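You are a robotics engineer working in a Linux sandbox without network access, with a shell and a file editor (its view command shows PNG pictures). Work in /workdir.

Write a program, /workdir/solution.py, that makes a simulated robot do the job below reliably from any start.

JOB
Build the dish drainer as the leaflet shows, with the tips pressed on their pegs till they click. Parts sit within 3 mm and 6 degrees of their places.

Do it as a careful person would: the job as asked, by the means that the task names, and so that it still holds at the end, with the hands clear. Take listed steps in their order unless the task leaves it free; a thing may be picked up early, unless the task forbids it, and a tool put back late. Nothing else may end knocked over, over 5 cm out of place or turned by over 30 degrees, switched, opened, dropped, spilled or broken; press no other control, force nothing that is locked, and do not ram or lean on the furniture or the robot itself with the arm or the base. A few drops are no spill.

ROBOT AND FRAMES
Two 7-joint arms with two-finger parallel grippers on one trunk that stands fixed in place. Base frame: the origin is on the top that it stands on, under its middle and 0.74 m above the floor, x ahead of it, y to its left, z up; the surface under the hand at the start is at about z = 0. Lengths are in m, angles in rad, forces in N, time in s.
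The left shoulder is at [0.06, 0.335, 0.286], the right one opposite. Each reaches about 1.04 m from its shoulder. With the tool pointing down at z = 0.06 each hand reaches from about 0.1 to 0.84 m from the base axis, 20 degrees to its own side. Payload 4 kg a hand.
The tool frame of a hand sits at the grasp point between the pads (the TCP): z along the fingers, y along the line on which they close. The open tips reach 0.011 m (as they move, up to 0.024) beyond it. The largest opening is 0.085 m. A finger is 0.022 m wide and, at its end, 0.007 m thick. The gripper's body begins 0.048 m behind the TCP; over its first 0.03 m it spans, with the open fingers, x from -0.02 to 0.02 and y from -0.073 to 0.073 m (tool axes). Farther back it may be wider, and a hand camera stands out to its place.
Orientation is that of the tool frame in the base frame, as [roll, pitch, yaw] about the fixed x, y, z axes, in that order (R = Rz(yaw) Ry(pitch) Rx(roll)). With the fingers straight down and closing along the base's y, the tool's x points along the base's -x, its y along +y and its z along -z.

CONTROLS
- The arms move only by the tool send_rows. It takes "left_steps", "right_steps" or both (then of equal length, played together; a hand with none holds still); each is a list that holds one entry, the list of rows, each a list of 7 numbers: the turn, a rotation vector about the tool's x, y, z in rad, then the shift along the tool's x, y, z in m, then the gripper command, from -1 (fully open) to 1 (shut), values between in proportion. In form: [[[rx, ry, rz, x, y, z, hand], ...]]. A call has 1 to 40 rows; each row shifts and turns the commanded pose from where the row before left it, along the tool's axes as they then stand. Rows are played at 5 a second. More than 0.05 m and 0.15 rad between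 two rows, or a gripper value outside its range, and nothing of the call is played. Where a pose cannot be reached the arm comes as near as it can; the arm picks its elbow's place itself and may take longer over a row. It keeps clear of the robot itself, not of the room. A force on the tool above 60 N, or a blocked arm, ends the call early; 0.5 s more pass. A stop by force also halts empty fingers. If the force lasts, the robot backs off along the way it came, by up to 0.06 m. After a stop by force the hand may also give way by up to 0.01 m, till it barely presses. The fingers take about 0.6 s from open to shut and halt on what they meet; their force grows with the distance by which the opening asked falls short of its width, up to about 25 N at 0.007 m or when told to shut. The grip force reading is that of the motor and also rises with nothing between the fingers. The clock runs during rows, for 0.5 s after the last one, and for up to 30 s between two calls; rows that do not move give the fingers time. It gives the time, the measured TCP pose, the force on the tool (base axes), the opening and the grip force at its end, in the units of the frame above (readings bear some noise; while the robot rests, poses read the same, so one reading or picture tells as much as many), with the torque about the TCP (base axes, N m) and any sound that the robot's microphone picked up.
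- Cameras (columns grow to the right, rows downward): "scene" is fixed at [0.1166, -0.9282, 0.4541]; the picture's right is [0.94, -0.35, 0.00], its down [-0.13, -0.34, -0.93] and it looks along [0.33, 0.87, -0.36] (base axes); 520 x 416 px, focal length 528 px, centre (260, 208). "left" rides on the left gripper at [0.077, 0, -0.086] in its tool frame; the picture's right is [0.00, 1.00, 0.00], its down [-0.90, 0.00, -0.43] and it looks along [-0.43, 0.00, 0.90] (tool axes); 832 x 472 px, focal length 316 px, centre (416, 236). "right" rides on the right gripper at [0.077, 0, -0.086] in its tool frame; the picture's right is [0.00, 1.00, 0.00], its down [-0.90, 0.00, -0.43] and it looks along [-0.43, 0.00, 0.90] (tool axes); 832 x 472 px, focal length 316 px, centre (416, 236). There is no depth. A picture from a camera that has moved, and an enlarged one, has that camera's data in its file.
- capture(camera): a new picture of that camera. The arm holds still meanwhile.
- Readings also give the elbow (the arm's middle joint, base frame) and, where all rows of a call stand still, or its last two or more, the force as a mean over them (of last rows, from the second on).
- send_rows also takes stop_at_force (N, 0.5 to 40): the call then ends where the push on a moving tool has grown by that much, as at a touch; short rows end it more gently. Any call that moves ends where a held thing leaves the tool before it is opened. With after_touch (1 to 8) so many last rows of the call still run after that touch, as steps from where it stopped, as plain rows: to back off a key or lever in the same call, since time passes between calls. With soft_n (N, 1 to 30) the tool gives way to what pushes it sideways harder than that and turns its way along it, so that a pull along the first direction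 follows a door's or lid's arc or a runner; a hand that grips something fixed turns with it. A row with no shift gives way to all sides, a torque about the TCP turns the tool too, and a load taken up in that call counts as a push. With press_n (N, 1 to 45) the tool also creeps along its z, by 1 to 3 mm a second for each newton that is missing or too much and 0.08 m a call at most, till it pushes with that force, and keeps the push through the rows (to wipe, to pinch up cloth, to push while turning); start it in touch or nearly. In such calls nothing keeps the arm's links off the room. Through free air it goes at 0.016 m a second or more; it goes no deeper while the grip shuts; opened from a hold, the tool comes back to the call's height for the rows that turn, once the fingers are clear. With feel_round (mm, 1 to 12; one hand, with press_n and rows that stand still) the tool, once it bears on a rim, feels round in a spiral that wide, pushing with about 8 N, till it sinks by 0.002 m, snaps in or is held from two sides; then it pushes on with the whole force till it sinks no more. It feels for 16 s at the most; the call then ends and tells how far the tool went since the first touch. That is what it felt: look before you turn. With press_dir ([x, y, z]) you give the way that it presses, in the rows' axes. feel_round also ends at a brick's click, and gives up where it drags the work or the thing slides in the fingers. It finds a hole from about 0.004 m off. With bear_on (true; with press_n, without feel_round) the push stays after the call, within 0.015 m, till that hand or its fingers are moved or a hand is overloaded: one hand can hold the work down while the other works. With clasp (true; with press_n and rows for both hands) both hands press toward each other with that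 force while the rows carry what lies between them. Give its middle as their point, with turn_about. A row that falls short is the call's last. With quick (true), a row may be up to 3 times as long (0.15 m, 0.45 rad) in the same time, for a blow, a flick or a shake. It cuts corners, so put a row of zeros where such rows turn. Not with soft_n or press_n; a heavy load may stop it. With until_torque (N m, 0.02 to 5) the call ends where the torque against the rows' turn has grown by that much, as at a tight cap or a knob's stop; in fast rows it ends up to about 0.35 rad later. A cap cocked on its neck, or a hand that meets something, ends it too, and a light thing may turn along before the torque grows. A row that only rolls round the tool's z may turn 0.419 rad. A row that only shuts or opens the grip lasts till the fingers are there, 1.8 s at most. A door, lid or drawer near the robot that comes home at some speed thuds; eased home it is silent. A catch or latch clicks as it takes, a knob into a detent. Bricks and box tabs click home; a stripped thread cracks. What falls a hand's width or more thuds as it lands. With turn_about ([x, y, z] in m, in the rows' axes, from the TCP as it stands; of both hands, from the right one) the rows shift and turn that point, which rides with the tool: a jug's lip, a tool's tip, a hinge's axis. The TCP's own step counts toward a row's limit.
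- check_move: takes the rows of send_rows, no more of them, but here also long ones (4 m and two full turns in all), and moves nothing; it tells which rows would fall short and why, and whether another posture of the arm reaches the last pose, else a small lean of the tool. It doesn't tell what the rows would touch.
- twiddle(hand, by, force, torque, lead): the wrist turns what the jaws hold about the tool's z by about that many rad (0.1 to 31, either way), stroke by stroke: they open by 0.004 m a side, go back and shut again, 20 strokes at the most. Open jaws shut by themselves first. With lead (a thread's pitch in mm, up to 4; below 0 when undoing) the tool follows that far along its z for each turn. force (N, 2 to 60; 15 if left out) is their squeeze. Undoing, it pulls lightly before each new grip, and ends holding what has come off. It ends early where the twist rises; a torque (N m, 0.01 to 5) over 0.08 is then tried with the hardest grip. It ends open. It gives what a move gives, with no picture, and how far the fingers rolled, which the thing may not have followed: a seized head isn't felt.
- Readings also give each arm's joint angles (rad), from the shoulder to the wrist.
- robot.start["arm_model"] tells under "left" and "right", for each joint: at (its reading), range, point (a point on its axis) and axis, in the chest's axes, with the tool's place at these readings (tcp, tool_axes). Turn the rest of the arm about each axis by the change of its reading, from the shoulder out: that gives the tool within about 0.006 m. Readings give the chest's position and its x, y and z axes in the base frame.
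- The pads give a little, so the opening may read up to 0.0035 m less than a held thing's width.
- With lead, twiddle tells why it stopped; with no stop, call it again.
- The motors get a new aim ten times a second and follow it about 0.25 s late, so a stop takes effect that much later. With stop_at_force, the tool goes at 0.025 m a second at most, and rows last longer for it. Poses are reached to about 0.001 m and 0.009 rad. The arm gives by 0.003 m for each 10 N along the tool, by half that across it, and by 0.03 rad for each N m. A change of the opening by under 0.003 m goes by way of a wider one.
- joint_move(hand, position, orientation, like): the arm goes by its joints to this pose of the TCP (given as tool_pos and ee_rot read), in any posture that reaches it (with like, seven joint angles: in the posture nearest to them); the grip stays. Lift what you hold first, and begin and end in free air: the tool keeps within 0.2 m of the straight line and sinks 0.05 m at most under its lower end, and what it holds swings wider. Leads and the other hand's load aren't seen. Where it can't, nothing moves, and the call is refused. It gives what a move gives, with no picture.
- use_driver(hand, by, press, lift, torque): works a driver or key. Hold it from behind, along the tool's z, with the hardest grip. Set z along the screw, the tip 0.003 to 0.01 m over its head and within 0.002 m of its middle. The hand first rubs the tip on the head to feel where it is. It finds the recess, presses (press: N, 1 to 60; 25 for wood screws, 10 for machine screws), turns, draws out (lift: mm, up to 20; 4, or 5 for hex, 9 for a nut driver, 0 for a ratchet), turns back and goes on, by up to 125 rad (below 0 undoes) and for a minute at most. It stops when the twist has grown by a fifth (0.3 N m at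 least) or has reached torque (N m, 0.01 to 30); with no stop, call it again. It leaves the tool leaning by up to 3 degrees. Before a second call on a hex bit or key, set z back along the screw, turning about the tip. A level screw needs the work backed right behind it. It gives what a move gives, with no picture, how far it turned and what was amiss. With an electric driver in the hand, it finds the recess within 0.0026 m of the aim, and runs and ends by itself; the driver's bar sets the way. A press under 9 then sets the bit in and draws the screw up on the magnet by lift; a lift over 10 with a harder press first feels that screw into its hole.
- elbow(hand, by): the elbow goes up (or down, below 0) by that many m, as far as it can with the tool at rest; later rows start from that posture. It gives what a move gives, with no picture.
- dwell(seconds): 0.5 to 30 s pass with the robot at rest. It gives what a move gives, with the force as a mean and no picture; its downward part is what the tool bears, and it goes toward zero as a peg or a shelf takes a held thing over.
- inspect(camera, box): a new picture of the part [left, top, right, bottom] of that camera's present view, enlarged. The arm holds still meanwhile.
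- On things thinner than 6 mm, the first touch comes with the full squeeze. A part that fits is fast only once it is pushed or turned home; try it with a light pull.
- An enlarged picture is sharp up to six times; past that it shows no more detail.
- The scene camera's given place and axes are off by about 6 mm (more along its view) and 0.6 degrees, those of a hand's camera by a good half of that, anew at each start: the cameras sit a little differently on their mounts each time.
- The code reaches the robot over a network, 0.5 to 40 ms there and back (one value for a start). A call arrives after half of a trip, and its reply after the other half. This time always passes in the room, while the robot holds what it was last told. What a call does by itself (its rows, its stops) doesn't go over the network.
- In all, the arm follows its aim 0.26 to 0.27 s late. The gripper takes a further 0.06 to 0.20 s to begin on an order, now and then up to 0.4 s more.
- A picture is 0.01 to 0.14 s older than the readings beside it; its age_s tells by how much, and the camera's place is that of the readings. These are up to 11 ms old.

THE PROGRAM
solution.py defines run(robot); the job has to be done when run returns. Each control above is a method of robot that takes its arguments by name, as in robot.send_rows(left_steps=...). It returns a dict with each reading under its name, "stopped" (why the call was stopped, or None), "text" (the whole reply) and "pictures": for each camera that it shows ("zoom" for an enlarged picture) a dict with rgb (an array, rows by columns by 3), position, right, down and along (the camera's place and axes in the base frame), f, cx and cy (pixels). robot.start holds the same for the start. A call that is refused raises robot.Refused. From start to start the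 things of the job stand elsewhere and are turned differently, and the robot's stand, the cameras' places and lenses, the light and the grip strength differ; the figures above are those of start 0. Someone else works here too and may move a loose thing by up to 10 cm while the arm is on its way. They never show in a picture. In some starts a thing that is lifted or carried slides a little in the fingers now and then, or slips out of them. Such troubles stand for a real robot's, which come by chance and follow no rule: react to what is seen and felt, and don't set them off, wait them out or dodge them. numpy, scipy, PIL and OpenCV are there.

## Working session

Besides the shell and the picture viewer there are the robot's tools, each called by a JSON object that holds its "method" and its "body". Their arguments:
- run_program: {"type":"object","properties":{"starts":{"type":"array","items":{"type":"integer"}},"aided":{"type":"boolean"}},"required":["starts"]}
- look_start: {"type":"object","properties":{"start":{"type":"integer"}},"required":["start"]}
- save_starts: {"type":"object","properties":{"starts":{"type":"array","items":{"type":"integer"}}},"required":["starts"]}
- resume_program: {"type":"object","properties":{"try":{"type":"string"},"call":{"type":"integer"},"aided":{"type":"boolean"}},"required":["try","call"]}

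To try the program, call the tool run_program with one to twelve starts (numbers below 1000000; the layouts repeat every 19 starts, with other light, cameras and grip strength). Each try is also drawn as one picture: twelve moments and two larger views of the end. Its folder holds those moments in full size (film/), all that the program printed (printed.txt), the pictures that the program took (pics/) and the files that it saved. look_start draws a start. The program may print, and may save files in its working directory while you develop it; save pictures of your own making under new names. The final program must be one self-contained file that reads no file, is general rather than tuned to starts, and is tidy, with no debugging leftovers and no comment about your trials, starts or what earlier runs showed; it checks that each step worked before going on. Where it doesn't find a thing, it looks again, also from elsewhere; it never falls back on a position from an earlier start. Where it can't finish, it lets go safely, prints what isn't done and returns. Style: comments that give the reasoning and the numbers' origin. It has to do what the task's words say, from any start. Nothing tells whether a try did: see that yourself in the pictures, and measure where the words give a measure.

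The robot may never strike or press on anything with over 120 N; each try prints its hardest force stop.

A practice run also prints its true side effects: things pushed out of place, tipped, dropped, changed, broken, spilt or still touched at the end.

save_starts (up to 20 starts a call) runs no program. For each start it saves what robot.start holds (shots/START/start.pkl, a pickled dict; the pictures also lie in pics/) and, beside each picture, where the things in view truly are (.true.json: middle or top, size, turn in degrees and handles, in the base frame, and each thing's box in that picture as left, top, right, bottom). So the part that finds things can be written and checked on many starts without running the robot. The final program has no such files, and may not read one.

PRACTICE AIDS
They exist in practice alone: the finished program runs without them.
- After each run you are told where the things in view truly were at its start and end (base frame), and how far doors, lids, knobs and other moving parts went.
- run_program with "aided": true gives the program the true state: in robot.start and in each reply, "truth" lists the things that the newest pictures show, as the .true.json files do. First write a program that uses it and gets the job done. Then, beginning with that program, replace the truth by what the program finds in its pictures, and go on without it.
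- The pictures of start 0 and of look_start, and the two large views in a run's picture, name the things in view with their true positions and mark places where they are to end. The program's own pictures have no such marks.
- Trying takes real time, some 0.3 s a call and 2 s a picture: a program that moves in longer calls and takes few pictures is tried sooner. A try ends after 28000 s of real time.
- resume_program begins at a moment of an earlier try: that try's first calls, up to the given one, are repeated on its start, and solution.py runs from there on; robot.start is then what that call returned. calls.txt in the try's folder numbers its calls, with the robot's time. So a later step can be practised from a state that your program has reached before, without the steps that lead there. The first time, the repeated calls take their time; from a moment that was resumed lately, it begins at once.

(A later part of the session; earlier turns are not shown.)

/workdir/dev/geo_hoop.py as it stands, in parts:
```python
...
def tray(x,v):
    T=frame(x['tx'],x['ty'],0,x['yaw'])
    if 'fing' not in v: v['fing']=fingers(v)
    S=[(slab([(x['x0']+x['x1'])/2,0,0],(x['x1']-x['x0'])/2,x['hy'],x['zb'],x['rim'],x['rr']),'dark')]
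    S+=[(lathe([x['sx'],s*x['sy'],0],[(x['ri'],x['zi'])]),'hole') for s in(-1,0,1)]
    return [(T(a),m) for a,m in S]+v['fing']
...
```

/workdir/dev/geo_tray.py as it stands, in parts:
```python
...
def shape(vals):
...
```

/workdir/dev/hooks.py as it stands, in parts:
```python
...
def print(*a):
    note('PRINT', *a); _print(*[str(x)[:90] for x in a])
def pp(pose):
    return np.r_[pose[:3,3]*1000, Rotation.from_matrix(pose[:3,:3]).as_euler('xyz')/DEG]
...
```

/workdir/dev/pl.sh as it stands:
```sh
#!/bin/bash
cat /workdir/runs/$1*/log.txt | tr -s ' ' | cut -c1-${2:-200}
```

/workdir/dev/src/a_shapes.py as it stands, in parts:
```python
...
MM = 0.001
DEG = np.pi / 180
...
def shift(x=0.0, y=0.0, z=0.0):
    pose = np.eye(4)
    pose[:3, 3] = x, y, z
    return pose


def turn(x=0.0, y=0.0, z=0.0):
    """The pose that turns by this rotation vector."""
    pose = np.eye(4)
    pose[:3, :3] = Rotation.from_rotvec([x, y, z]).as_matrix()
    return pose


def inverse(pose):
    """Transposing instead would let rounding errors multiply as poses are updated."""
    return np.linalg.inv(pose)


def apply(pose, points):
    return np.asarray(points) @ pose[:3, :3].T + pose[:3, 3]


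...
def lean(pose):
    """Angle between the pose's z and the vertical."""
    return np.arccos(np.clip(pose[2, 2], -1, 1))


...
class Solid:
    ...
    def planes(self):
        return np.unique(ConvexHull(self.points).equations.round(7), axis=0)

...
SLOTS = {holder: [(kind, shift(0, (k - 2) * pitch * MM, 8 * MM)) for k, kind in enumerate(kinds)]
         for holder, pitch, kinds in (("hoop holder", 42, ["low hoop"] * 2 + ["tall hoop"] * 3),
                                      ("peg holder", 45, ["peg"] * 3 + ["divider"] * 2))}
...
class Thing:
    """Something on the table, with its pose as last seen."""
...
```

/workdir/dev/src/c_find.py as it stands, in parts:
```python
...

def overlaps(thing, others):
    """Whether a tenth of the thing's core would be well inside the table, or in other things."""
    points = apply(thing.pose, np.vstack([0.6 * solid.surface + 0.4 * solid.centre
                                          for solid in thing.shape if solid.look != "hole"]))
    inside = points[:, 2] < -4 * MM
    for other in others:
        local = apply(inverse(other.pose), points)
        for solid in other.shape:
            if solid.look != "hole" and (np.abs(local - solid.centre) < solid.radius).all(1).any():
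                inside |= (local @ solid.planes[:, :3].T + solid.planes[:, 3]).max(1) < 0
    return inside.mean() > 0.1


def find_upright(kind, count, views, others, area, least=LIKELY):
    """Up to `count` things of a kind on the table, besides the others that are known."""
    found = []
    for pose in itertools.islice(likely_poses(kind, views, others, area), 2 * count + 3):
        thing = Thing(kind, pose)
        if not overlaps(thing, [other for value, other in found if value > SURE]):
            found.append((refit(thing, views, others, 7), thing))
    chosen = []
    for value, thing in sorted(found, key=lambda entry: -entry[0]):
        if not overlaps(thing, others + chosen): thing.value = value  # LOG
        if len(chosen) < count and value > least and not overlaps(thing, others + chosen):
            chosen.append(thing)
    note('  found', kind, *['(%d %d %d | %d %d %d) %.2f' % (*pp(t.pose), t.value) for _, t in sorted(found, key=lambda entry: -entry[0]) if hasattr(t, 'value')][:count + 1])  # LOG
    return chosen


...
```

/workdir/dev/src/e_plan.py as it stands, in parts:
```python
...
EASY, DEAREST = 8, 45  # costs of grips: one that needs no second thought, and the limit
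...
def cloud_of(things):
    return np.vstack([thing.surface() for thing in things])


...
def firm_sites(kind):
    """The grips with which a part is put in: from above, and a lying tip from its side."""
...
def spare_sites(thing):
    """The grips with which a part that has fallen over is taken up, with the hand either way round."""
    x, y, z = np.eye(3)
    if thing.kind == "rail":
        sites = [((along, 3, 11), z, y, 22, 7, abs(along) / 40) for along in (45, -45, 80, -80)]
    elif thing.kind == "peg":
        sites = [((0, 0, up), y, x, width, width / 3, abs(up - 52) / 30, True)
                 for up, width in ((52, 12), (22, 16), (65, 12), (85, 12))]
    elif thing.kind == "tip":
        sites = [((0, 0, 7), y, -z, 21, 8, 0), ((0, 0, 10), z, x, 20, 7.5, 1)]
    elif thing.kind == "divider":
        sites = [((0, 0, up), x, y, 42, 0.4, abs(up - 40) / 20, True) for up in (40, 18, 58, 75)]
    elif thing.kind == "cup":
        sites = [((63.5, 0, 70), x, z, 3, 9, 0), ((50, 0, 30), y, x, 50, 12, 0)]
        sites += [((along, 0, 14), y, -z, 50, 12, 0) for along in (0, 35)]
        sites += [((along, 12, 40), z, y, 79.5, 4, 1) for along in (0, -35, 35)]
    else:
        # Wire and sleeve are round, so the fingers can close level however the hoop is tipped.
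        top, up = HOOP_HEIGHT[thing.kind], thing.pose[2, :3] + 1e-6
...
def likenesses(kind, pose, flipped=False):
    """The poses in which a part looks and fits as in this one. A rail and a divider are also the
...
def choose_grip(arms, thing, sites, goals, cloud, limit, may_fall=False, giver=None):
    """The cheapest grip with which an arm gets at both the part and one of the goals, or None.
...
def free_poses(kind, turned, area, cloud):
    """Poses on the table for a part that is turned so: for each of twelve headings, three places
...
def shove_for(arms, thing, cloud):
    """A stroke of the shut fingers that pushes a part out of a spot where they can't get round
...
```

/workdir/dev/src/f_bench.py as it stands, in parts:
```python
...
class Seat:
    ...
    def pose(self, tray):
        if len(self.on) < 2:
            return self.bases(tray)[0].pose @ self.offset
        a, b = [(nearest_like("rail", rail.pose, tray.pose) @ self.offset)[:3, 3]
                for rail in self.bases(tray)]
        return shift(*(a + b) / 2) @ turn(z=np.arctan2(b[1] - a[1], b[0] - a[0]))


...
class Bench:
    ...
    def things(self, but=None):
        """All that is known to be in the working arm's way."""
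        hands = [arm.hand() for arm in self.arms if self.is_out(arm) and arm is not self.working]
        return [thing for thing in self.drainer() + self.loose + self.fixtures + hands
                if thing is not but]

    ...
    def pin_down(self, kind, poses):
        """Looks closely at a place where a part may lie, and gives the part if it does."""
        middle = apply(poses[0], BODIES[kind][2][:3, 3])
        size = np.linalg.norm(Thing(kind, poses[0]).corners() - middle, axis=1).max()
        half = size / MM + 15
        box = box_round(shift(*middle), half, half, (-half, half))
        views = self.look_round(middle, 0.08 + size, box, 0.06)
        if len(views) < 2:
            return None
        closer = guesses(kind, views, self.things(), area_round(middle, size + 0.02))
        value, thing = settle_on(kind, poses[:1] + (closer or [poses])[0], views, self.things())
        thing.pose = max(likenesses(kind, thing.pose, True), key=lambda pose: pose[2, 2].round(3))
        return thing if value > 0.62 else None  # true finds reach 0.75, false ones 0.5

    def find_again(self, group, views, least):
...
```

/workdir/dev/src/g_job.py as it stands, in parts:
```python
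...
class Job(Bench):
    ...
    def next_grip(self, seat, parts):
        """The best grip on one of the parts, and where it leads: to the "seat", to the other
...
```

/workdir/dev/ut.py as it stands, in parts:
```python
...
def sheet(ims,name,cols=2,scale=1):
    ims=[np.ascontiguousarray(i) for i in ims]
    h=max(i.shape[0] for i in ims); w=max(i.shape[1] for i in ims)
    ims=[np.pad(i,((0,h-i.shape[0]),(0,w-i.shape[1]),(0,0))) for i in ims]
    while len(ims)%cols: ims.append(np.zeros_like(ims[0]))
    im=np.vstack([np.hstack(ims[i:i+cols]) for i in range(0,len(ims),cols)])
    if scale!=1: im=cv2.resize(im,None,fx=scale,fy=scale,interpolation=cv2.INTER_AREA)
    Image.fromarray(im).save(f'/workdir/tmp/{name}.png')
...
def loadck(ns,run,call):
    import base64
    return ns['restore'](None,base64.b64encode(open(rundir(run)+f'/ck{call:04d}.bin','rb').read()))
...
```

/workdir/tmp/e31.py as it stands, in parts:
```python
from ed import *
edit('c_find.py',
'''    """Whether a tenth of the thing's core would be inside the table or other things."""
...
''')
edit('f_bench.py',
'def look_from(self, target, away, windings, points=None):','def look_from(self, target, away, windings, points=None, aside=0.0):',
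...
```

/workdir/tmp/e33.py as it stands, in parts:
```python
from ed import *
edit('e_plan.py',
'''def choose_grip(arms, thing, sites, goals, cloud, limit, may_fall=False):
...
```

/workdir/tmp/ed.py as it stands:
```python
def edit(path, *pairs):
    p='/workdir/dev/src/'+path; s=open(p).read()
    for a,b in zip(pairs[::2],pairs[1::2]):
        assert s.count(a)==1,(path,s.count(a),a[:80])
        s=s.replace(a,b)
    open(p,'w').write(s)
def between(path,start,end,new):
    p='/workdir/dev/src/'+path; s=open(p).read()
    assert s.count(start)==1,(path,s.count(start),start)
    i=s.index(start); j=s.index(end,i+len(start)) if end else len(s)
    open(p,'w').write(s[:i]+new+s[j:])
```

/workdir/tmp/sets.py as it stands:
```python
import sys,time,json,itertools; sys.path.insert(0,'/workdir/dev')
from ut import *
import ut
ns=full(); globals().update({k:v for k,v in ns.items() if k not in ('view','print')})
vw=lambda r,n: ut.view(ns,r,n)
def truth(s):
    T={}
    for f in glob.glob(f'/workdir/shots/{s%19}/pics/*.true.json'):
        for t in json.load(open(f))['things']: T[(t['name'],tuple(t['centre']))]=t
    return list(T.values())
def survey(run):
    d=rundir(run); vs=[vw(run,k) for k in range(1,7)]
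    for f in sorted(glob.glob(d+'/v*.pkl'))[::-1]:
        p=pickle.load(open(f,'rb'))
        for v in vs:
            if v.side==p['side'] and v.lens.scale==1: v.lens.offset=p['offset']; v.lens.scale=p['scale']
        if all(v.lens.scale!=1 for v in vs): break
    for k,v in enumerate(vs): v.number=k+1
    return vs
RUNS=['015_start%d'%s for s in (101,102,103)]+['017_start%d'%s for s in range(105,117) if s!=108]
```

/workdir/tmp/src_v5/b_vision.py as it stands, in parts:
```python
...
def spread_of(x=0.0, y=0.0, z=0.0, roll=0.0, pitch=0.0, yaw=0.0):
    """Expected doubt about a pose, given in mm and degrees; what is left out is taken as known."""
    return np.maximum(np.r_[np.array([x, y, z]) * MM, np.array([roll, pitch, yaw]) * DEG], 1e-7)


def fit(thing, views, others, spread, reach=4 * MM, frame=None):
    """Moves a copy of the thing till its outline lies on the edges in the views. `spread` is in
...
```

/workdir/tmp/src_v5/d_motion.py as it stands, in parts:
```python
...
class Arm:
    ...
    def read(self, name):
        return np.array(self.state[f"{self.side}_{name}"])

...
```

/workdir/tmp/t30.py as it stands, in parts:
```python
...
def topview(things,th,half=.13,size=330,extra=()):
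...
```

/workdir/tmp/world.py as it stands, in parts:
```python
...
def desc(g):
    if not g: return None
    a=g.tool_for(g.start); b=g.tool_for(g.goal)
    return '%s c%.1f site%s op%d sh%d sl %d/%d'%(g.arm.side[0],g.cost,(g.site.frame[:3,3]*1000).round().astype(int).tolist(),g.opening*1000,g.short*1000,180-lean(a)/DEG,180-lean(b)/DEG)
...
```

```bash
cd /workdir; for r in 021_start138 021_start135; do dev/pl.sh $r 150 | grep -E "placed|correct|LET FALL|^hoop|PRINT" | head -40; done; dev/pl.sh 021_start139 150 | grep -v -E "^ *(sink|base|held|drainer|there\?|outline|closed|pre-pick|settle)" | awk '/^tip 1/{p=1} p' | head -50
```

```text
 placed rail 1 [-0.56 -0.25 -0.16 0.04 0.29 -0.04] miss 0.59 0.99 0.64 
 placed rail 2 [-1.39 -0.2 2.34 -0.04 0.93 -0.12] miss 2.64 0.89 0.55 !!
 correcting right 0.55 0.03
 placed rail 2 [-0.38 0.08 2.65 0.36 1.18 -0.01] miss 2.65 0.81 0.64 !!
 correcting right 0.55 0.03
 placed rail 2 [ 0.4 -0.7 0.3 0.48 0.32 0.2 ] miss 0.96 0.86 0.68 
hoop 4
 LET FALL at row 2 of 18
PRINT hoop 4: it slipped out of the fingers
 placed hoop 4 [ 0.03 -0.22 0.33 -0.19 0.64 0.34] miss 0.43 0.96 0.31 
hoop 3
 LET FALL at row 2 of 19
PRINT hoop 3: it slipped out of the fingers
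 placed hoop 3 [-0.4 -0.39 -0.18 1.27 0.04 1.13] miss 2.75 0.96 0.31 !!
 correcting left 0.42 0.02
 placed hoop 3 [-0.38 -0.42 -0.37 -0.92 0.04 1.2 ] miss 1.37 0.96 0.31 
hoop 2
 LET FALL at row 13 of 23
PRINT hoop 2: it slipped out of the fingers
 placed hoop 2 [-0.2 0.14 -0.29 -0.21 0.34 1.18] miss 0.65 0.79 0.31 
hoop 1
 LET FALL at row 4 of 16
PRINT hoop 1: it slipped out of the fingers
 placed hoop 1 [-0.12 0.48 -0.04 1.92 -0.51 1.1 ] miss 2.75 0.95 0.3 !!
 correcting left 2.31 0.02
 placed hoop 1 [-0.24 -1.06 -0.34 -1.9 0.08 0.99] miss 2.15 0.93 0.31 
hoop 5
 LET FALL at row 3 of 23
PRINT hoop 5: it slipped out of the fingers
 placed hoop 5 [-0.53 0.08 0.25 0.11 -0.11 0.66] miss 0.64 0.97 0.28 
 placed peg 1 [-0.16 -1.38 -0.1 0.06 0.02 0. ] miss 1.41 1.0 0.08 
 placed peg 2 [-0.68 -0.22 0.11 0.03 0.02 0. ] miss 0.72 1.0 0.08 
 placed peg 3 [-0.12 0.35 0.03 0.04 0.13 0. ] miss 0.34 1.0 0.08 
 placed cup [ 0.6 -0.27 0.15 0.06 -0.09 -0.02] miss 0.64 0.95 0.76 
 placed divider 1 [-0.22 0.36 -0.1 -0.52 -0.4 -0.67] miss 0.96 1.0 0.11 
 placed divider 2 [-0.17 -0.04 0.03 -0.02 -0.21 0.05] miss 0.35 1.0 0.11 
PRINT done: rail 1 rail 2 hoop 4 hoop 3 hoop 2 hoop 1 hoop 5 peg 1 peg 2 peg 3 tip 1 tip 2 tip 3 cup divider 1 divider 2
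 placed rail 1 [ 0.49 -0.47 0.16 0.05 0.44 -0. ] miss 0.76 0.99 0.64 
 placed rail 2 [ 0.3 -0.02 0.74 0.34 0.41 -0.09] miss 0.83 0.98 0.59 
hoop 4
 LET FALL at row 15 of 24
PRINT hoop 4: it slipped out of the fingers
 placed hoop 4 [-0.63 -0.18 0.14 0.07 0.06 0.71] miss 0.67 0.94 0.28 
hoop 3
 LET FALL at row 9 of 26
PRINT hoop 3: it slipped out of the fingers
 placed hoop 3 [-0.28 -0.63 -0.1 0.13 0.09 1.1 ] miss 0.89 0.95 0.31 
hoop 2
 LET FALL at row 12 of 21
PRINT hoop 2: it slipped out of the fingers
 placed hoop 2 [-0.17 0.46 -0.07 -0.05 0.3 1.43] miss 0.58 0.86 0.31 
hoop 1
PRINT hoop 1: it is not where it was
PRINT hoop 1: the tall hoop that is missing was not found
PRINT hoop 1: the tall hoop that is missing was not found
hoop 5
PRINT hoop 5: the fingers met something on their way to it
PRINT hoop 5: the fingers met something on their way to it
PRINT hoop 5: the fingers met something on their way to it
PRINT hoop 5: the fingers met something on their way to it
PRINT hoop 5: the fingers met something on their way to it
PRINT hoop 5: the fingers met something on their way to it
PRINT hoop 5: the fingers met something on their way to it
PRINT hoop 5: the fingers met something on their way to it
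PRINT hoop 5: the fingers met something on their way to it
PRINT hoop 5: the fingers met something on their way to it
 placed peg 1 [-0.62 0.36 -0.04 -0.01 -0.09 0. ] miss 0.75 1.0 0.08 
 placed peg 2 [-0.44 0.29 -0.05 -0.03 -0.09 0. ] miss 0.56 1.0 0.08 
 placed peg 3 [-0.32 -0.34 -0.05 -0.02 -0.02 0. ] miss 0.47 1.0 0.08 
 placed cup [-0.19 -0.34 -0.12 0.2 -0.09 0.43] miss 0.55 0.99 0.71 
 placed divider 1 [-0.28 1.23 -0.11 0.19 -0.41 -0.7 ] miss 1.25 0.99 0.11 
 placed divider 2 [-0.12 -0.58 -0.06 0.16 -0.32 -0.37] miss 0.81 1.0 0.11 
PRINT done: rail 1 rail 2 hoop 4 hoop 3 hoop 2 peg 1 peg 2 peg 3 tip 1 tip 2 tip 3 cup divider 1 divider 2
tip 1
 grip right cost 0.11 site [ 0. 0. 12.] 33.0 0.0 [ 486.91 -369.46 26.43 180. 0. 90. ] [ 477.53 -49.15 120.5 -180. 0. 120.26] 1072.7
 LET FALL at row 10 of 19
 heard thud
 DROPPED !! [476.06 -49.38 147.58 0.03 -0.4 -59.62] 0.0 1101.7
PRINT tip 1: it slipped out of the fingers
CHECKPOINT 660 trouble real 1036
 grip right cost 0.13 site [ 0. 0. 12.] 33.0 0.0 [ 425.45 -346.24 26.43 180. 0. 105. ] [ 477.11 -49.35 120.57 -180. 0. 120.31] 1132.9
 heard snap
CHECKPOINT 704 tip 2 real 1111
tip 2
 grip right cost 3.23 site [ 0. 0. 12.] 33.0 0.0 [ 165.3 -268.71 29.06 -180. 30. 30. ] [ 410.86 -47.03 123.2 -180. 30. 150.55] 1174.8
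 LET FALL at row 17 of 30
 heard thud
 DROPPED !! [415.84 -49.87 147.95 0.08 -0.42 -29.67] 0.0 1206.5
PRINT tip 2: it slipped out of the fingers
CHECKPOINT 717 trouble real 1149
PRINT tip 2: there is none that a hand can get at
CHECKPOINT 738 trouble real 1222
PRINT tip 2: there is none that a hand can get at
CHECKPOINT 759 trouble real 1311
CHECKPOINT 759 tip 3 real 1311
tip 3
CHECKPOINT 759 cup real 1311
cup
 grip right cost 0.33 site [ 0. 23.5 68. ] 15.0 0.0 [ 610.77 -299.36 77.61 180. -0. 13.17] [ 416.62 -132.58 86.13 180. 0. 0.87] 1360.3
 found tray and rim (409 18 0 | 0 0 -90) 0.52
 on the rim !!
 again !!
 on the rim !!
 again !!
 on the rim !!
 again !!
 on the rim !!
 again !!
 on the rim !!
 again !!
PRINT cup: it does not go in
CHECKPOINT 853 trouble real 1612
 check_move !! right hand would fall short: row 15, 16 (row 15: joint 6 at its end (1 is at the shoulder); short by 0.007 m and 0.017 rad; another pos
 by joints !! [ 0.05 0.71 -0.58 1.65 0.25 1.15 -0.69]
 check_move !! right hand would fall short: row 7 (row 7: joint 6 at its end (1 is at the shoulder); short by 0.03 m and 0.0 rad; another posture of t
 by joints !! [0.09 1.02 0.02 0.76 0.03 1.65 0.15]
 grip right cost 0.33 site [ 0. 23.5 68. ] 15.0 0.0 [ 611.63 -300.23 77.59 -180. 0. 13.5 ] [ 409.71 -139.64 86.09 180. 0. 0. ] 1595.1
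 on the rim !!
 again !!
 on the rim !!
 again !!
 on the rim !!
 again !!
```

```bash
cd /workdir; cat tmp/t33.py; cat tmp/ed.py; cat tmp/world.py | head -40; cat dev/ut.py
```

```text
from t30 import *
from world import world,desc,RUNS
ims=[]
for name in sys.argv[1:]:
    seatname,things,th=case(name)
    job=world([x for x in RUNS if x.endswith(name[:3])][0]); job.is_out=lambda a:False
    job.things=lambda but=None:[t for t in things if t is not but]
    seat=[s for s in job.seats if s.name==seatname][0]
    for s in job.seats:
        if s is seat: break
        s.part=Thing(s.kind,s.pose(job.tray))
    t0=time.time(); out=[]; extra=[]; im=None; th0=Thing(th.kind,th.pose)
    for k in range(4):
        g,d=job.next_grip(seat,[th])
        if g is None:
            st=shove_for(job.arms,th,cloud_of(things))
            if st is None: out.append('NONE'); break
            out.append('shove %s %d'%(st[0].side,distance(st[1],st[2])*1000)); extra+=[Thing('f',p,finger_shape(0)[:2]) for p in st[1:]]
            by=(st[2]-st[1])[:3,3]; th.pose=shift(*by*(1-.006/np.linalg.norm(by)))@th.pose; continue
        out.append(d+' '+desc(g))
        if d!='table': break
        th.pose=g.goal
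        if th.kind=='tip' and th.pose[2,2]<-.3: th.pose=shift(*th.middle()[:2])@turn(z=np.arctan2(th.pose[1,2],th.pose[0,2]))@resting('tip',turn(y=np.pi/2))
    print(name,round(time.time()-t0),*out,sep='|',flush=True); ims.append(topview(things,th0,.17,extra=extra))
sheet(ims,'c'+sys.argv[1],5)
def edit(path, *pairs):
    p='/workdir/dev/src/'+path; s=open(p).read()
    for a,b in zip(pairs[::2],pairs[1::2]):
        assert s.count(a)==1,(path,s.count(a),a[:80])
        s=s.replace(a,b)
    open(p,'w').write(s)
def between(path,start,end,new):
    p='/workdir/dev/src/'+path; s=open(p).read()
    assert s.count(start)==1,(path,s.count(start),start)
    i=s.index(start); j=s.index(end,i+len(start)) if end else len(s)
    open(p,'w').write(s[:i]+new+s[j:])
from sets import *
import os
class Fake:
    Refused=Exception
    def __init__(s,n): s.start=pickle.load(open(f'/workdir/shots/{n%19}/start.pkl','rb'))
def world(run):
    s=int(run[-3:]); job=Job(Fake(s)); f=f'/workdir/tmp/world{s}.pkl'
    if not os.path.exists(f):
        vs=survey(run)
        tray=find_upright('tray and rim',1,vs,job.things(),job.area,.28)[0]; job.tray=Thing('tray',tray.pose); x,y,_=tray.pose[:3,3]
        job.area=(np.array([0.03, y - 0.6]), np.array([WALL_X, y + 0.52])); job.fixtures.append(Thing('neighbour',shift(x,y)))
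        job.fixtures+=find_upright('leaflet',1,vs,job.things(),job.area,.2); print(job.take_stock(vs))
        pickle.dump((job.tray.pose,job.area,[(t.kind,t.pose) for t in job.fixtures[1:]],[(t.kind,t.pose) for t in job.loose]),open(f,'wb'))
        job=Job(Fake(s))
    tp,job.area,fx,lo=pickle.load(open(f,'rb')); job.tray=Thing('tray',tp); job.fixtures+=[Thing(*a) for a in fx]; job.loose=[Thing(*a) for a in lo]
    return job
def desc(g):
    if not g: return None
    a=g.tool_for(g.start); b=g.tool_for(g.goal)
    return '%s c%.1f site%s op%d sh%d sl %d/%d'%(g.arm.side[0],g.cost,(g.site.frame[:3,3]*1000).round().astype(int).tolist(),g.opening*1000,g.short*1000,180-lean(a)/DEG,180-lean(b)/DEG)
if __name__=='__main__':
    for r in sys.argv[1:]:
        job=world([x for x in RUNS if x.endswith(r)][0]); out=[]; t0=time.time()
        for seat in job.seats:
            g,d=job.next_grip(seat,[t for t in job.loose if t.kind==seat.kind])
            if g.cost>3 or not d: out.append((seat.name,desc(g),d))
            job.loose.remove(g.thing); g.thing.pose=g.goal; seat.part=g.thing
        print(r,round(time.time()-t0),out)
import pickle,numpy as np,glob,cv2
from PIL import Image
def ld(run,n):
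    return pickle.load(open(glob.glob(f'/workdir/runs/{run}*/{n}.pkl')[0],'rb'))
def sheet(ims,name,cols=2,scale=1):
    ims=[np.ascontiguousarray(i) for i in ims]
    h=max(i.shape[0] for i in ims); w=max(i.shape[1] for i in ims)
    ims=[np.pad(i,((0,h-i.shape[0]),(0,w-i.shape[1]),(0,0))) for i in ims]
    while len(ims)%cols: ims.append(np.zeros_like(ims[0]))
    im=np.vstack([np.hstack(ims[i:i+cols]) for i in range(0,len(ims),cols)])
    if scale!=1: im=cv2.resize(im,None,fx=scale,fy=scale,interpolation=cv2.INTER_AREA)
    Image.fromarray(im).save(f'/workdir/tmp/{name}.png')
def back(p,uv,z):
    d=p['along']+p['right']*(uv[0]-p['cx'])/p['f']+p['down']*(uv[1]-p['cy'])/p['f']
    return p['position']+d*(z-p['position'][2])/d[2]
def lib(*parts):
    ns={}
    exec(''.join(open(f).read() for f in sorted(glob.glob('/workdir/dev/src/*.py')) if not parts or f.split('/')[-1][0] in parts),ns)
    return ns
def loadview(ns,path,cal=True):
    d=pickle.load(open(path,'rb')); v=ns['View'].__new__(ns['View'])
    v.rgb=cv2.imdecode(d['jpg'],1).astype(np.float32); v.size=np.array(v.rgb.shape[1::-1]); v.stated=d['stated']; v.stated_focal=d['f']; v.centre=d['centre']
    v.lens=ns['Lens']()
    if cal: v.lens.offset=d['offset']; v.lens.scale=d['scale']
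    v.tool=d['tool']; v.fingers=ns['Thing']('fingers',v.tool,ns['finger_shape'](round(d['opening']*1000))); v.slopes={}; v.side=d['side']; v.tag=d['tag']; v.opening=d['opening']
    return v
def overlay(ns,v,things,others=(),fingers=False):
    im=v.rgb.astype(np.uint8).copy()
    for t in things:
        cover=ns['shadows'](v,[o for o in list(things)+list(others) if o is not t]+[v.fingers])
        for look,(P,n) in ns['outline'](v,t,cover,3).items():
            for q in v.project(P): im[int(round(q[1])),int(round(q[0]))]=(255,0,0)
    if fingers:
        for s in ns['shadows'](v,[v.fingers]): cv2.polylines(im,[s.pixels.clip(-5000,5000).astype(np.int32)],True,(0,255,0))
    return im
def rundir(run): return glob.glob(f'/workdir/runs/{run}*')[0]
def fits(run):
    f=open(rundir(run)+'/fits.pkl','rb'); out=[]
    while True:
        try: out.append(pickle.load(f))
        except EOFError: return out
def view(ns,run,n): return loadview(ns,rundir(run)+f'/v{n:03d}.pkl')
def shown(ns,run,n,size=(700,420),F=None):
    v=view(ns,run,n); fs=[f for f in (F or fits(run)) if f['views']==[n]]
    T=ns['Thing']; im=overlay(ns,v,[T(f['kind'],f['result'][0]) for f in fs],[T(*o) for o in fs[0]['others'] if o[0] not in ('robot','hand') and o[0] not in [f['kind'] for f in fs]] if fs else [])
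    k=min(size[0]/im.shape[1],size[1]/im.shape[0])
    return cv2.resize(im,None,fx=k,fy=k,interpolation=cv2.INTER_AREA)
def full():
    ns={}; exec(''.join(open(f).read() for f in sorted(glob.glob('/workdir/dev/src/*.py')))+open('/workdir/dev/hooks.py').read(),ns); ns['fit']=ns['_fit']; ns['note']=lambda *a: print(*[np.round(x,2) if isinstance(x,(np.ndarray,float)) else x for x in a]); return ns
def loadck(ns,run,call):
    import base64
    return ns['restore'](None,base64.b64encode(open(rundir(run)+f'/ck{call:04d}.bin','rb').read()))
def crop(ns,r,n,kind,half=0.04,size=(480,400),F=None,which=0,draw=False,gamma=1):
    v=view(ns,r,n); F=[f for f in (F or fits(r)) if f['views']==[n] and f['kind']==kind]
    T=ns['Thing']; t=T(kind,F[which]['start']); p=v.project(t.middle()); s=half/v.pixel_size(t.middle()); k=size[0]/2/s
    M=np.float32([[k,0,size[0]/2-p[0]*k],[0,k,size[1]/2-p[1]*k]])
    im=cv2.warpAffine((255*(v.rgb/255)**gamma).astype(np.uint8),M,size,flags=cv2.INTER_CUBIC)
    if draw:
        t=T(kind,F[which]['result'][0]) if draw==2 else t
        for look,(P,nn) in ns['outline'](v,t,ns['cover_of'](v,t,[T(*o) for o in F[which]['others'] if o[0] not in ('robot','hand') and not (o[0]==kind and np.abs(o[1]-t.pose)[:3,3].max()<.015)]),1.5).items():
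            for q in v.project(P)@M[:,:2].T+M[:,2]: cv2.circle(im,(int(q[0]),int(q[1])),1,(255,0,0),-1)
    return im
```

```bash
cd /workdir; ls runs/021_start139 | grep -v -E "^(v[0-9]|ck)"; dev/pl.sh 021_start139 150 | grep -E "drainer|CHECK|by joints|STOPPED" | head -50
```

```text
calls.txt
film
film.png
fits.pkl
log.txt
pics
printed.txt
solution.py
CHECKPOINT 52 peg 1 real 112
CHECKPOINT 67 trouble real 138
 drainer [ 0.08 -3.95 0.74] 0.87 0.66 
CHECKPOINT 128 peg 2 real 231
CHECKPOINT 143 trouble real 248
 drainer [-0.12 -0. 0.07] 0.92 0.54 
CHECKPOINT 204 peg 3 real 340
CHECKPOINT 217 trouble real 357
CHECKPOINT 370 trouble real 594
 by joints !! [ 0.24 0.91 1.7 1.59 -0.9 1.66 -1.12]
CHECKPOINT 461 trouble real 732
 by joints !! [ 0.18 0.66 1.57 1.25 -0.68 1.82 -1.36]
 by joints !! [ 1.74 0.72 1.73 2.19 -0.49 1.13 -1.35]
CHECKPOINT 644 trouble real 1013
CHECKPOINT 644 tip 1 real 1013
CHECKPOINT 660 trouble real 1036
 drainer [ 0.11 -0.2 -0.04] 0.8 0.65 
CHECKPOINT 704 tip 2 real 1111
CHECKPOINT 717 trouble real 1149
CHECKPOINT 738 trouble real 1222
CHECKPOINT 759 trouble real 1311
CHECKPOINT 759 tip 3 real 1311
CHECKPOINT 759 cup real 1311
 drainer [-3.7 0.06 0.61] 0.1 0.4 !!
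 drainer [ 0.33 -0.06 -0.12] 0.63 0.67 
 drainer [-0.33 0.02 0.09] 0.58 0.24 
 drainer [-0.17 0.38 -0.01] 0.87 0.1 
 drainer [ 0.08 -0.17 0.15] 0.7 0.46 
 drainer [-0.19 0.1 0.22] 0.68 0.48 
 drainer [-0.72 -0.54 0.64] 0.75 0.53 
 drainer [ 0.49 0.4 -0.41] 0.77 0.53 
 drainer [-0.2 0.13 0.14] 0.78 0.55 
CHECKPOINT 853 trouble real 1612
 by joints !! [ 0.05 0.71 -0.58 1.65 0.25 1.15 -0.69]
 by joints !! [0.09 1.02 0.02 0.76 0.03 1.65 0.15]
 drainer [ 0.06 -0.23 0.14] 0.74 0.43 
 drainer [-0.08 -0.53 0.2 ] 0.76 0.47 
 drainer [ 0.19 0.21 -0.09] 0.76 0.5 
 drainer [-0.38 0.11 0.08] 0.81 0.52 
 drainer [0.16 0.04 0.06] 0.81 0.55 
 drainer [-0.19 0.1 0.08] 0.82 0.55 
CHECKPOINT 956 trouble real 1984
 drainer [ 0.16 -0.41 0.02] 0.77 0.44 
 drainer [-0.35 0.07 0.08] 0.8 0.46 
 drainer [ 0.04 -0.06 0.15] 0.8 0.49 
 drainer [-0.33 -1.23 0.24] 0.82 0.48 
 drainer [-0.11 0.33 0.03] 0.79 0.57 
 drainer [ 0.28 -0.12 -0.1 ] 0.81 0.54 
CHECKPOINT 1058 trouble real 2386
```

```bash
cd /workdir/tmp; cat > t40.py <<'E'
from sets import *
r='021_start139'
j=loadck(ns,r,704); tray=j.tray
print(pp(tray.pose))
for n in range(165,200):
    try: v=vw(r,n)
    except Exception: break
    v.number=n
    p,s,l=fit(tray,[v],[],spread_of(6,6,yaw=2),10*MM)
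    print(n,v.side,pp(v.tool)[:3].round(),pp(p)[[0,1,5]].round(1),round(s,2),round(l,2))
E
python t40.py; sed -n 700,720p ../runs/021_start139/calls.txt | cut -c1-150
```

```text
[414.2125  25.8997   0.0329  -0.      -0.     -89.131 ]
165 right [412. -22. 301.] [413.6  25.7 -89. ] 0.83 0.78
166 right [533.  -9. 300.] [413.4  25.3 -89.2] 0.53 0.8
167 right [ 481. -119.  300.] [413.   26.4 -89. ] 0.64 0.91
168 right [ 494. -151.  127.] [413.9  25.8 -89.2] 0.79 0.25
169 right [ 532. -110.  126.] [414.1  25.6 -89.1] 0.61 0.34
170 right [ 446. -112.  119.] [414.2  26.  -89.1] 0.88 0.18
171 right [ 423. -346.   97.] [414.2  25.9 -89.1] 0.0 0.0
172 right [ 425. -346.   27.] [414.2  25.9 -89.1] 0.0 0.0
173 right [476. -50. 175.] [414.3  25.8 -89.2] 0.77 0.64
174 right [475. -49. 146.] [414.4  25.8 -89.2] 0.77 0.27
175 right [ 195. -252.   91.] [414.2  25.9 -89.1] 0.0 0.0
176 right [ 166. -266.   30.] [414.2  25.9 -89.1] 0.0 0.0
177 right [350. -25. 300.] [413.8  26.4 -89. ] 0.84 0.8
178 right [469.  -6. 300.] [413.4  25.6 -89.2] 0.62 0.78
179 right [ 427. -119.  300.] [413.3  26.4 -89. ] 0.71 0.89
180 right [ 467. -144.  128.] [413.9  25.9 -89.2] 0.79 0.31
181 right [520. -81. 166.] [413.7  25.7 -89.1] 0.47 0.5
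182 right [415. -56. 104.] [414.3  26.2 -89.2] 0.52 0.22
183 right [410. -73. 299.] [413.7  25.9 -89. ] 0.85 0.71
184 right [529. -74. 300.] [413.3  25.4 -89.2] 0.55 0.81
185 right [ 468. -178.  300.] [412.8  26.3 -89. ] 0.63 0.92
186 right [ 470. -143.  128.] [413.9  25.8 -89.1] 0.85 0.31
187 right [522. -79. 166.] [413.8  25.6 -89.1] 0.47 0.48
188 right [402. -61.  98.] [413.9  26.5 -89.2] 0.68 0.25
189 right [409. -72. 299.] [413.5  26.2 -89. ] 0.83 0.71
190 right [530. -75. 300.] [412.9  25.5 -89.1] 0.57 0.81
191 right [ 469. -179.  300.] [412.9  26.6 -89. ] 0.64 0.92
192 right [ 469. -142.  127.] [413.8  26.1 -89.1] 0.81 0.31
193 right [523. -79. 166.] [414.   25.7 -89.1] 0.45 0.48
194 right [402. -63.  97.] [414.   26.1 -89.2] 0.68 0.25
195 right [ 607. -304.  147.] [414.3  25.1 -89. ] 0.12 0.13
196 right [ 609. -300.   79.] [415.7  30.3 -88.7] 0.12 0.32
197 right [ 416. -132.  138.] [408.3  26.6 -89.1] 0.18 0.74
198 right [415.  26. 301.] [409.9  18.5 -90.1] 0.64 0.67
199 right [413.  27. 300.] [409.4  18.3 -90.1] 0.63 0.76
700 1169.5 s send_rows
701 1171.8 s send_rows
702 1173.1 s send_rows
703 1174.8 s send_rows
704 1185.5 s send_rows
705 1185.6 s check_move
706 1190.7 s send_rows
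707 1190.7 s inspect
708 1192.9 s send_rows
709 1195.7 s send_rows
710 1195.7 s inspect
711 1197.0 s send_rows
712 1199.2 s send_rows
713 1199.9 s send_rows
714 1200.0 s check_move
715 1206.5 s send_rows
716 1208.1 s send_rows
717 1209.6 s send_rows
718 1209.6 s check_move
719 1212.2 s send_rows
720 1212.2 s capture
```

```bash
cd /workdir/tmp; cat > t41.py <<'E'
from sets import *
r='021_start139'
sheet([vw(r,n).rgb.astype(np.uint8) for n in (189,194,197,198)],'a',2,0.7)
E
python t41.py; sed -n 755,775p ../runs/021_start139/calls.txt | cut -c1-150;  ../dev/pl.sh 021_start139 150 | awk '/^cup/{p=1} p' | head -12
```

```text
755 1293.7 s check_move
756 1299.4 s send_rows
757 1299.4 s inspect
758 1331.0 s send_rows
759 1331.9 s send_rows
760 1331.9 s check_move
761 1334.0 s send_rows
762 1334.1 s capture
763 1334.1 s check_move
764 1339.5 s send_rows
765 1339.5 s capture
766 1339.5 s check_move
767 1344.9 s send_rows
768 1344.9 s capture
769 1346.3 s send_rows
770 1346.3 s check_move
771 1348.8 s send_rows
772 1348.8 s inspect
773 1349.0 s check_move
774 1354.5 s send_rows
775 1354.5 s inspect
cup
 there? [ 0.87 0.12 -0.01 0.17 0.74 0.26] 0.74 0.62 1.25 191 
 there? [ 0.43 -0.39 -0.05 -0.15 -0.28 0.46] 0.79 0.77 2.71 191 
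 settle tip [ 466.32 -109.6 29.68 -179.37 -21.88 29.09] 0.82 0.94 low 8.14 False [189, 190, 191]
 settle tip [ 467.32 -109.84 30.08 179.12 -23.25 29.09] 0.57 0.71 low 8.55 False [192, 193, 194]
 grip right cost 0.33 site [ 0. 23.5 68. ] 15.0 0.0 [ 610.77 -299.36 77.61 180. -0. 13.17] [ 416.62 -132.58 86.13 180. 0. 0.87] 1360.3
 pre-pick [ 0.66 0.83 0.35 0. -0. 0.24]
 there? [ 0.05 0.12 -0.04 0.15 -0.09 0.01] 0.86 0.92 0.86 195 
 there? [-0.24 -0.05 -0.1 0.02 -0.13 -0.1 ] 0.83 0.88 0.68 196 
 closed 2.7 32.0 [-0.3 0.2 -0.6] [-0.32 -0.1 0.84]
 held [-0.29 0.04 0.26 0.21 0.35 0.06] 0.95 0.6 197 
 drainer [-3.7 0.06 0.61] 0.1 0.4 !!
```

View /workdir/tmp/a.png

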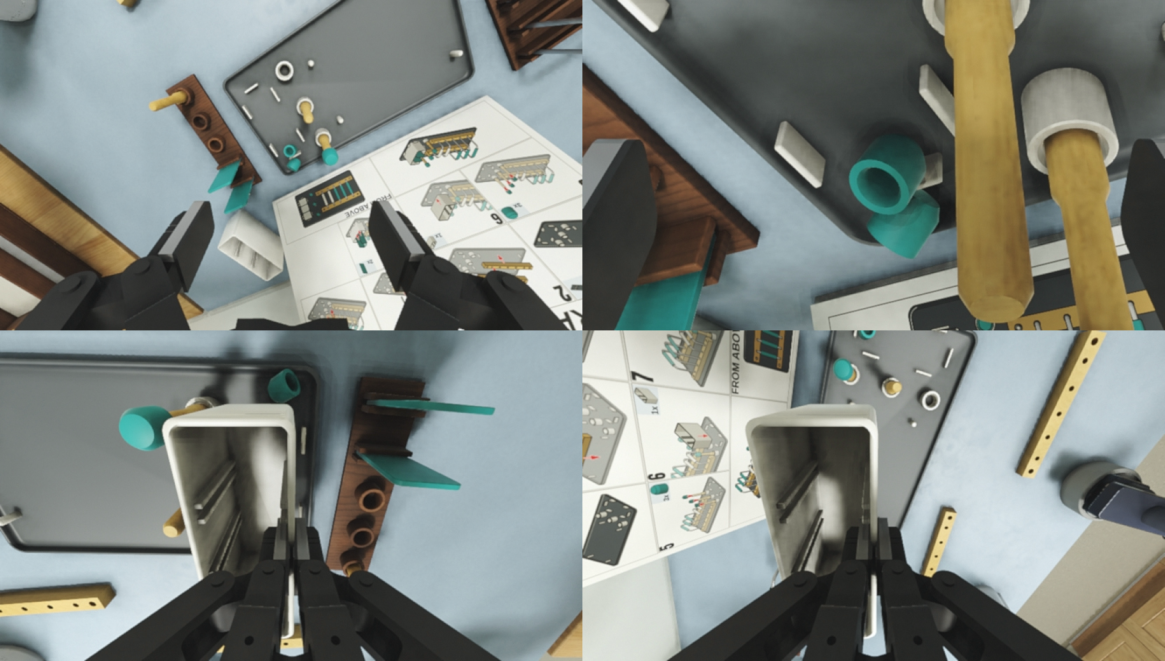

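```bash
cd /workdir; cp -r dev/src tmp/src_v6; cd tmp; cat > e50.py <<'E'
from ed import *
between('c_find.py','def overlaps(thing, others):','def find_upright','''def stands_in(thing, holder):
    """Whether a part stands upright on a holder's floor."""
    foot = apply(inverse(holder.pose), thing.pose[:3, 3])
    return (holder.kind in SLOTS and lean(thing.pose) < 8 * DEG and foot[2] < 12 * MM
            and any(kind == thing.kind for kind, _ in SLOTS[holder.kind])
            and (np.abs(foot[:2]) < holder.shape[0].points.max(0)[:2]).all())


def overlaps(thing, others):
    """Whether a tenth of the thing's core would be well inside the table, or in other things.
    The slots of a holder are modelled as solid, so they don't count for a part that is in one."""
    points = apply(thing.pose, np.vstack([0.6 * solid.surface + 0.4 * solid.centre
                                          for solid in thing.shape if solid.look != "hole"]))
    inside = points[:, 2] < -4 * MM
    for other in others:
        local = apply(inverse(other.pose), points)
        for solid in other.shape[:1] if stands_in(thing, other) else other.shape:
            if solid.look != "hole" and (np.abs(local - solid.centre) < solid.radius).all(1).any():
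                inside |= (local @ solid.planes[:, :3].T + solid.planes[:, 3]).max(1) < 0
    return inside.mean() > 0.1


''')
edit('f_bench.py','''        thing.pose = max(likenesses(kind, thing.pose, True), key=lambda pose: pose[2, 2].round(3))
''','''        thing.pose = max(likenesses(kind, thing.pose, True), key=lambda pose: pose[2, 2].round(3))
        thing.holder = next((other for other in self.fixtures if stands_in(thing, other)), None)
''')
E
python e50.py; cat > t42.py <<'E'
from t30 import *
from world import desc,Fake
r='021_start139'
job=loadck(ns,r,759); job.is_out=lambda a:False
print([(t.kind,pp(t.pose).round().tolist()) for t in job.loose if t.kind=='tip'], job.astray and pp(job.astray.pose))
seat=[s for s in job.seats if s.name=='tip 2'][0]
def P(x): return shift(*np.array(x[:3])*MM)@turn(*Rotation.from_euler('xyz',np.array(x[3:])*DEG).as_rotvec())
th=Thing('tip',P([466.32,-109.6,29.68,-179.37,-21.88,29.09])); job.loose.append(th)
ims=[]
for t in [x for x in job.loose if x.kind=='tip' and x.pose[0,3]>.4 and x.pose[1,3]>-.2]:
    t0=time.time(); g,d=job.next_grip(seat,[t]); st=shove_for(job.arms,t,cloud_of(job.things(t)))
    print(pp(t.pose),d,desc(g),st and (pp(st[1]),pp(st[2])),time.time()-t0)
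    ims.append(topview(job.things(t),t,.12))
sheet(ims,'a',2)
E
cat t30.py | head -30; python t42.py
```

```text
from sets import *
def topview(things,th,half=.13,size=330,extra=()):
    im=np.full((size,size,3),235,np.uint8); c=th.middle()[:2]; k=size/2/half
    sol=[(apply(t.pose,s.points),s,t) for t in things+[th]+list(extra) for s in t.shape if s.look!='hole']
    for P,s,t in sorted(sol,key=lambda e:e[0][:,2].max()):
        q=np.c_[size/2-(P[:,1]-c[1])*k,size/2-(P[:,0]-c[0])*k].astype(np.int32); z=P[:,2].max()
        col=(255,0,0) if t is th else (int(200-min(z,.12)*1500),int(220-min(z,.12)*1200),255)
        if t in extra: cv2.polylines(im,[cv2.convexHull(q)],True,(0,160,0)); continue
        cv2.fillConvexPoly(im,cv2.convexHull(q),col); cv2.polylines(im,[cv2.convexHull(q)],True,(60,60,60))
    return im
def case(name):
    seat,things,pose=pickle.load(open(f'/workdir/tmp/case_{name}.pkl','rb'))
    kind={'hoop 4':'low hoop','hoop 5':'low hoop'}.get(seat,{'hoop':'tall hoop'}.get(seat.split()[0],seat.split()[0]))
    return seat,[Thing(k,p,ROBOT_SHAPE if k=='robot' else None) for k,p in things],Thing(kind,pose)
if __name__=='__main__':
    ims=[]
    for name in sys.argv[1:]:
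        seat,things,th=case(name); im=topview(things,th); cv2.putText(im,name,(3,14),0,.5,(0,0,0)); ims.append(im)
    sheet(ims,'b',5)
[('tip', [500.0, -125.0, 25.0, 180.0, -56.0, 113.0])] [ 467.1955 -109.9375   30.0575  180.      -22.6834   29.0867]
[ 499.8842 -124.9028   24.9449  180.      -56.1997  113.1837] None None None 10.750224351882935
[ 466.32 -109.6    29.68 -179.37  -21.88   29.09] None None None 21.63951277732849
```

```bash
cd /workdir/tmp; cat > e51.py <<'E'
from ed import *
edit('e_plan.py','''        sites = [((0, 0, 7), y, -z, 21, 8, 0), ((0, 0, 10), z, x, 20, 7.5, 1)]
''','''        # Between the tray's ribs the fingertips can only get at its upper half.
        sites = [((0, 0, 9), closing, toward, 20.5, depth, cost + (7.5 - depth) / 1.5)
                 for closing, toward, cost in ((y, -z, 0), (y, x, 0), (z, x, 1))
                 for depth in (7.5, 2.5, -1.5)]
''')
E
python e51.py; python t42.py
```

```text
[('tip', [500.0, -125.0, 25.0, 180.0, -56.0, 113.0])] [ 467.1955 -109.9375   30.0575  180.      -22.6834   29.0867]
[ 499.8842 -124.9028   24.9449  180.      -56.1997  113.1837] hand r c20.6 site[0, 0, 9] op32 sh0 sl 3/75 None 26.939619064331055
[ 466.32 -109.6    29.68 -179.37  -21.88   29.09] table r c26.5 site[0, 0, 9] op32 sh0 sl 8/30 None 431.3513231277466
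```

View /workdir/tmp/a.png

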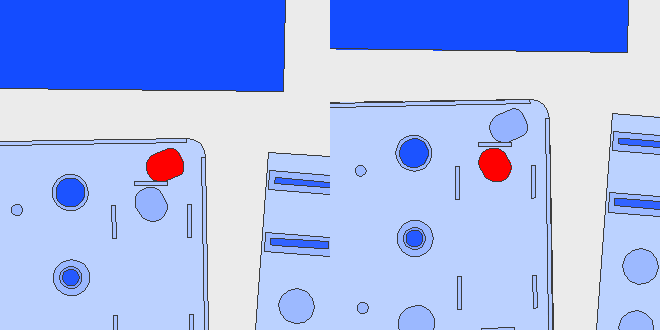

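```bash
cd /workdir/tmp; cat > t43.py <<'E'
exec(open('t42.py').read().split('ims=[]')[0])
import cProfile,pstats
pr=cProfile.Profile(); pr.enable()
g=choose_grip(job.arms,th,firm_sites('tip')+spare_sites(th),free_poses('tip',np.eye(4),job.area,cloud_of(job.things(th))),cloud_of(job.things(th)),DEAREST,may_fall=True)
pr.disable(); print(desc(g), len(cloud_of(job.things(th)))); pstats.Stats(pr).sort_stats('cumtime').print_stats(12)
E
python t43.py | cut -c1-150 | grep -v '^$'
```

```text
[('tip', [500.0, -125.0, 25.0, 180.0, -56.0, 113.0])] [ 467.1955 -109.9375   30.0575  180.      -22.6834   29.0867]
None 64295
         1752508 function calls in 19.095 seconds
   Ordered by: cumulative time
   List reduced from 164 to 12 due to restriction <12>
   ncalls  tottime  percall  cumtime  percall filename:lineno(function)
        1    0.003    0.003   18.383   18.383 <string>:1418(choose_grip)
      408    0.044    0.000   18.266    0.045 <string>:1393(best_end)
     9276    6.068    0.001   17.830    0.002 <string>:1258(clearance)
     6236    0.011    0.000   17.675    0.003 <string>:1272(hand_clearance)
   150902   11.253    0.000   11.253    0.000 {method 'reduce' of 'numpy.ufunc' objects}
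     8512    0.006    0.000    6.026    0.001 {method 'all' of 'numpy.ndarray' objects}
    97599    0.034    0.000    5.220    0.000 {method 'max' of 'numpy.ndarray' objects}
        2    0.000    0.000    0.417    0.208 <string>:1278(cloud_of)
       42    0.000    0.000    0.416    0.010 <string>:297(surface)
```

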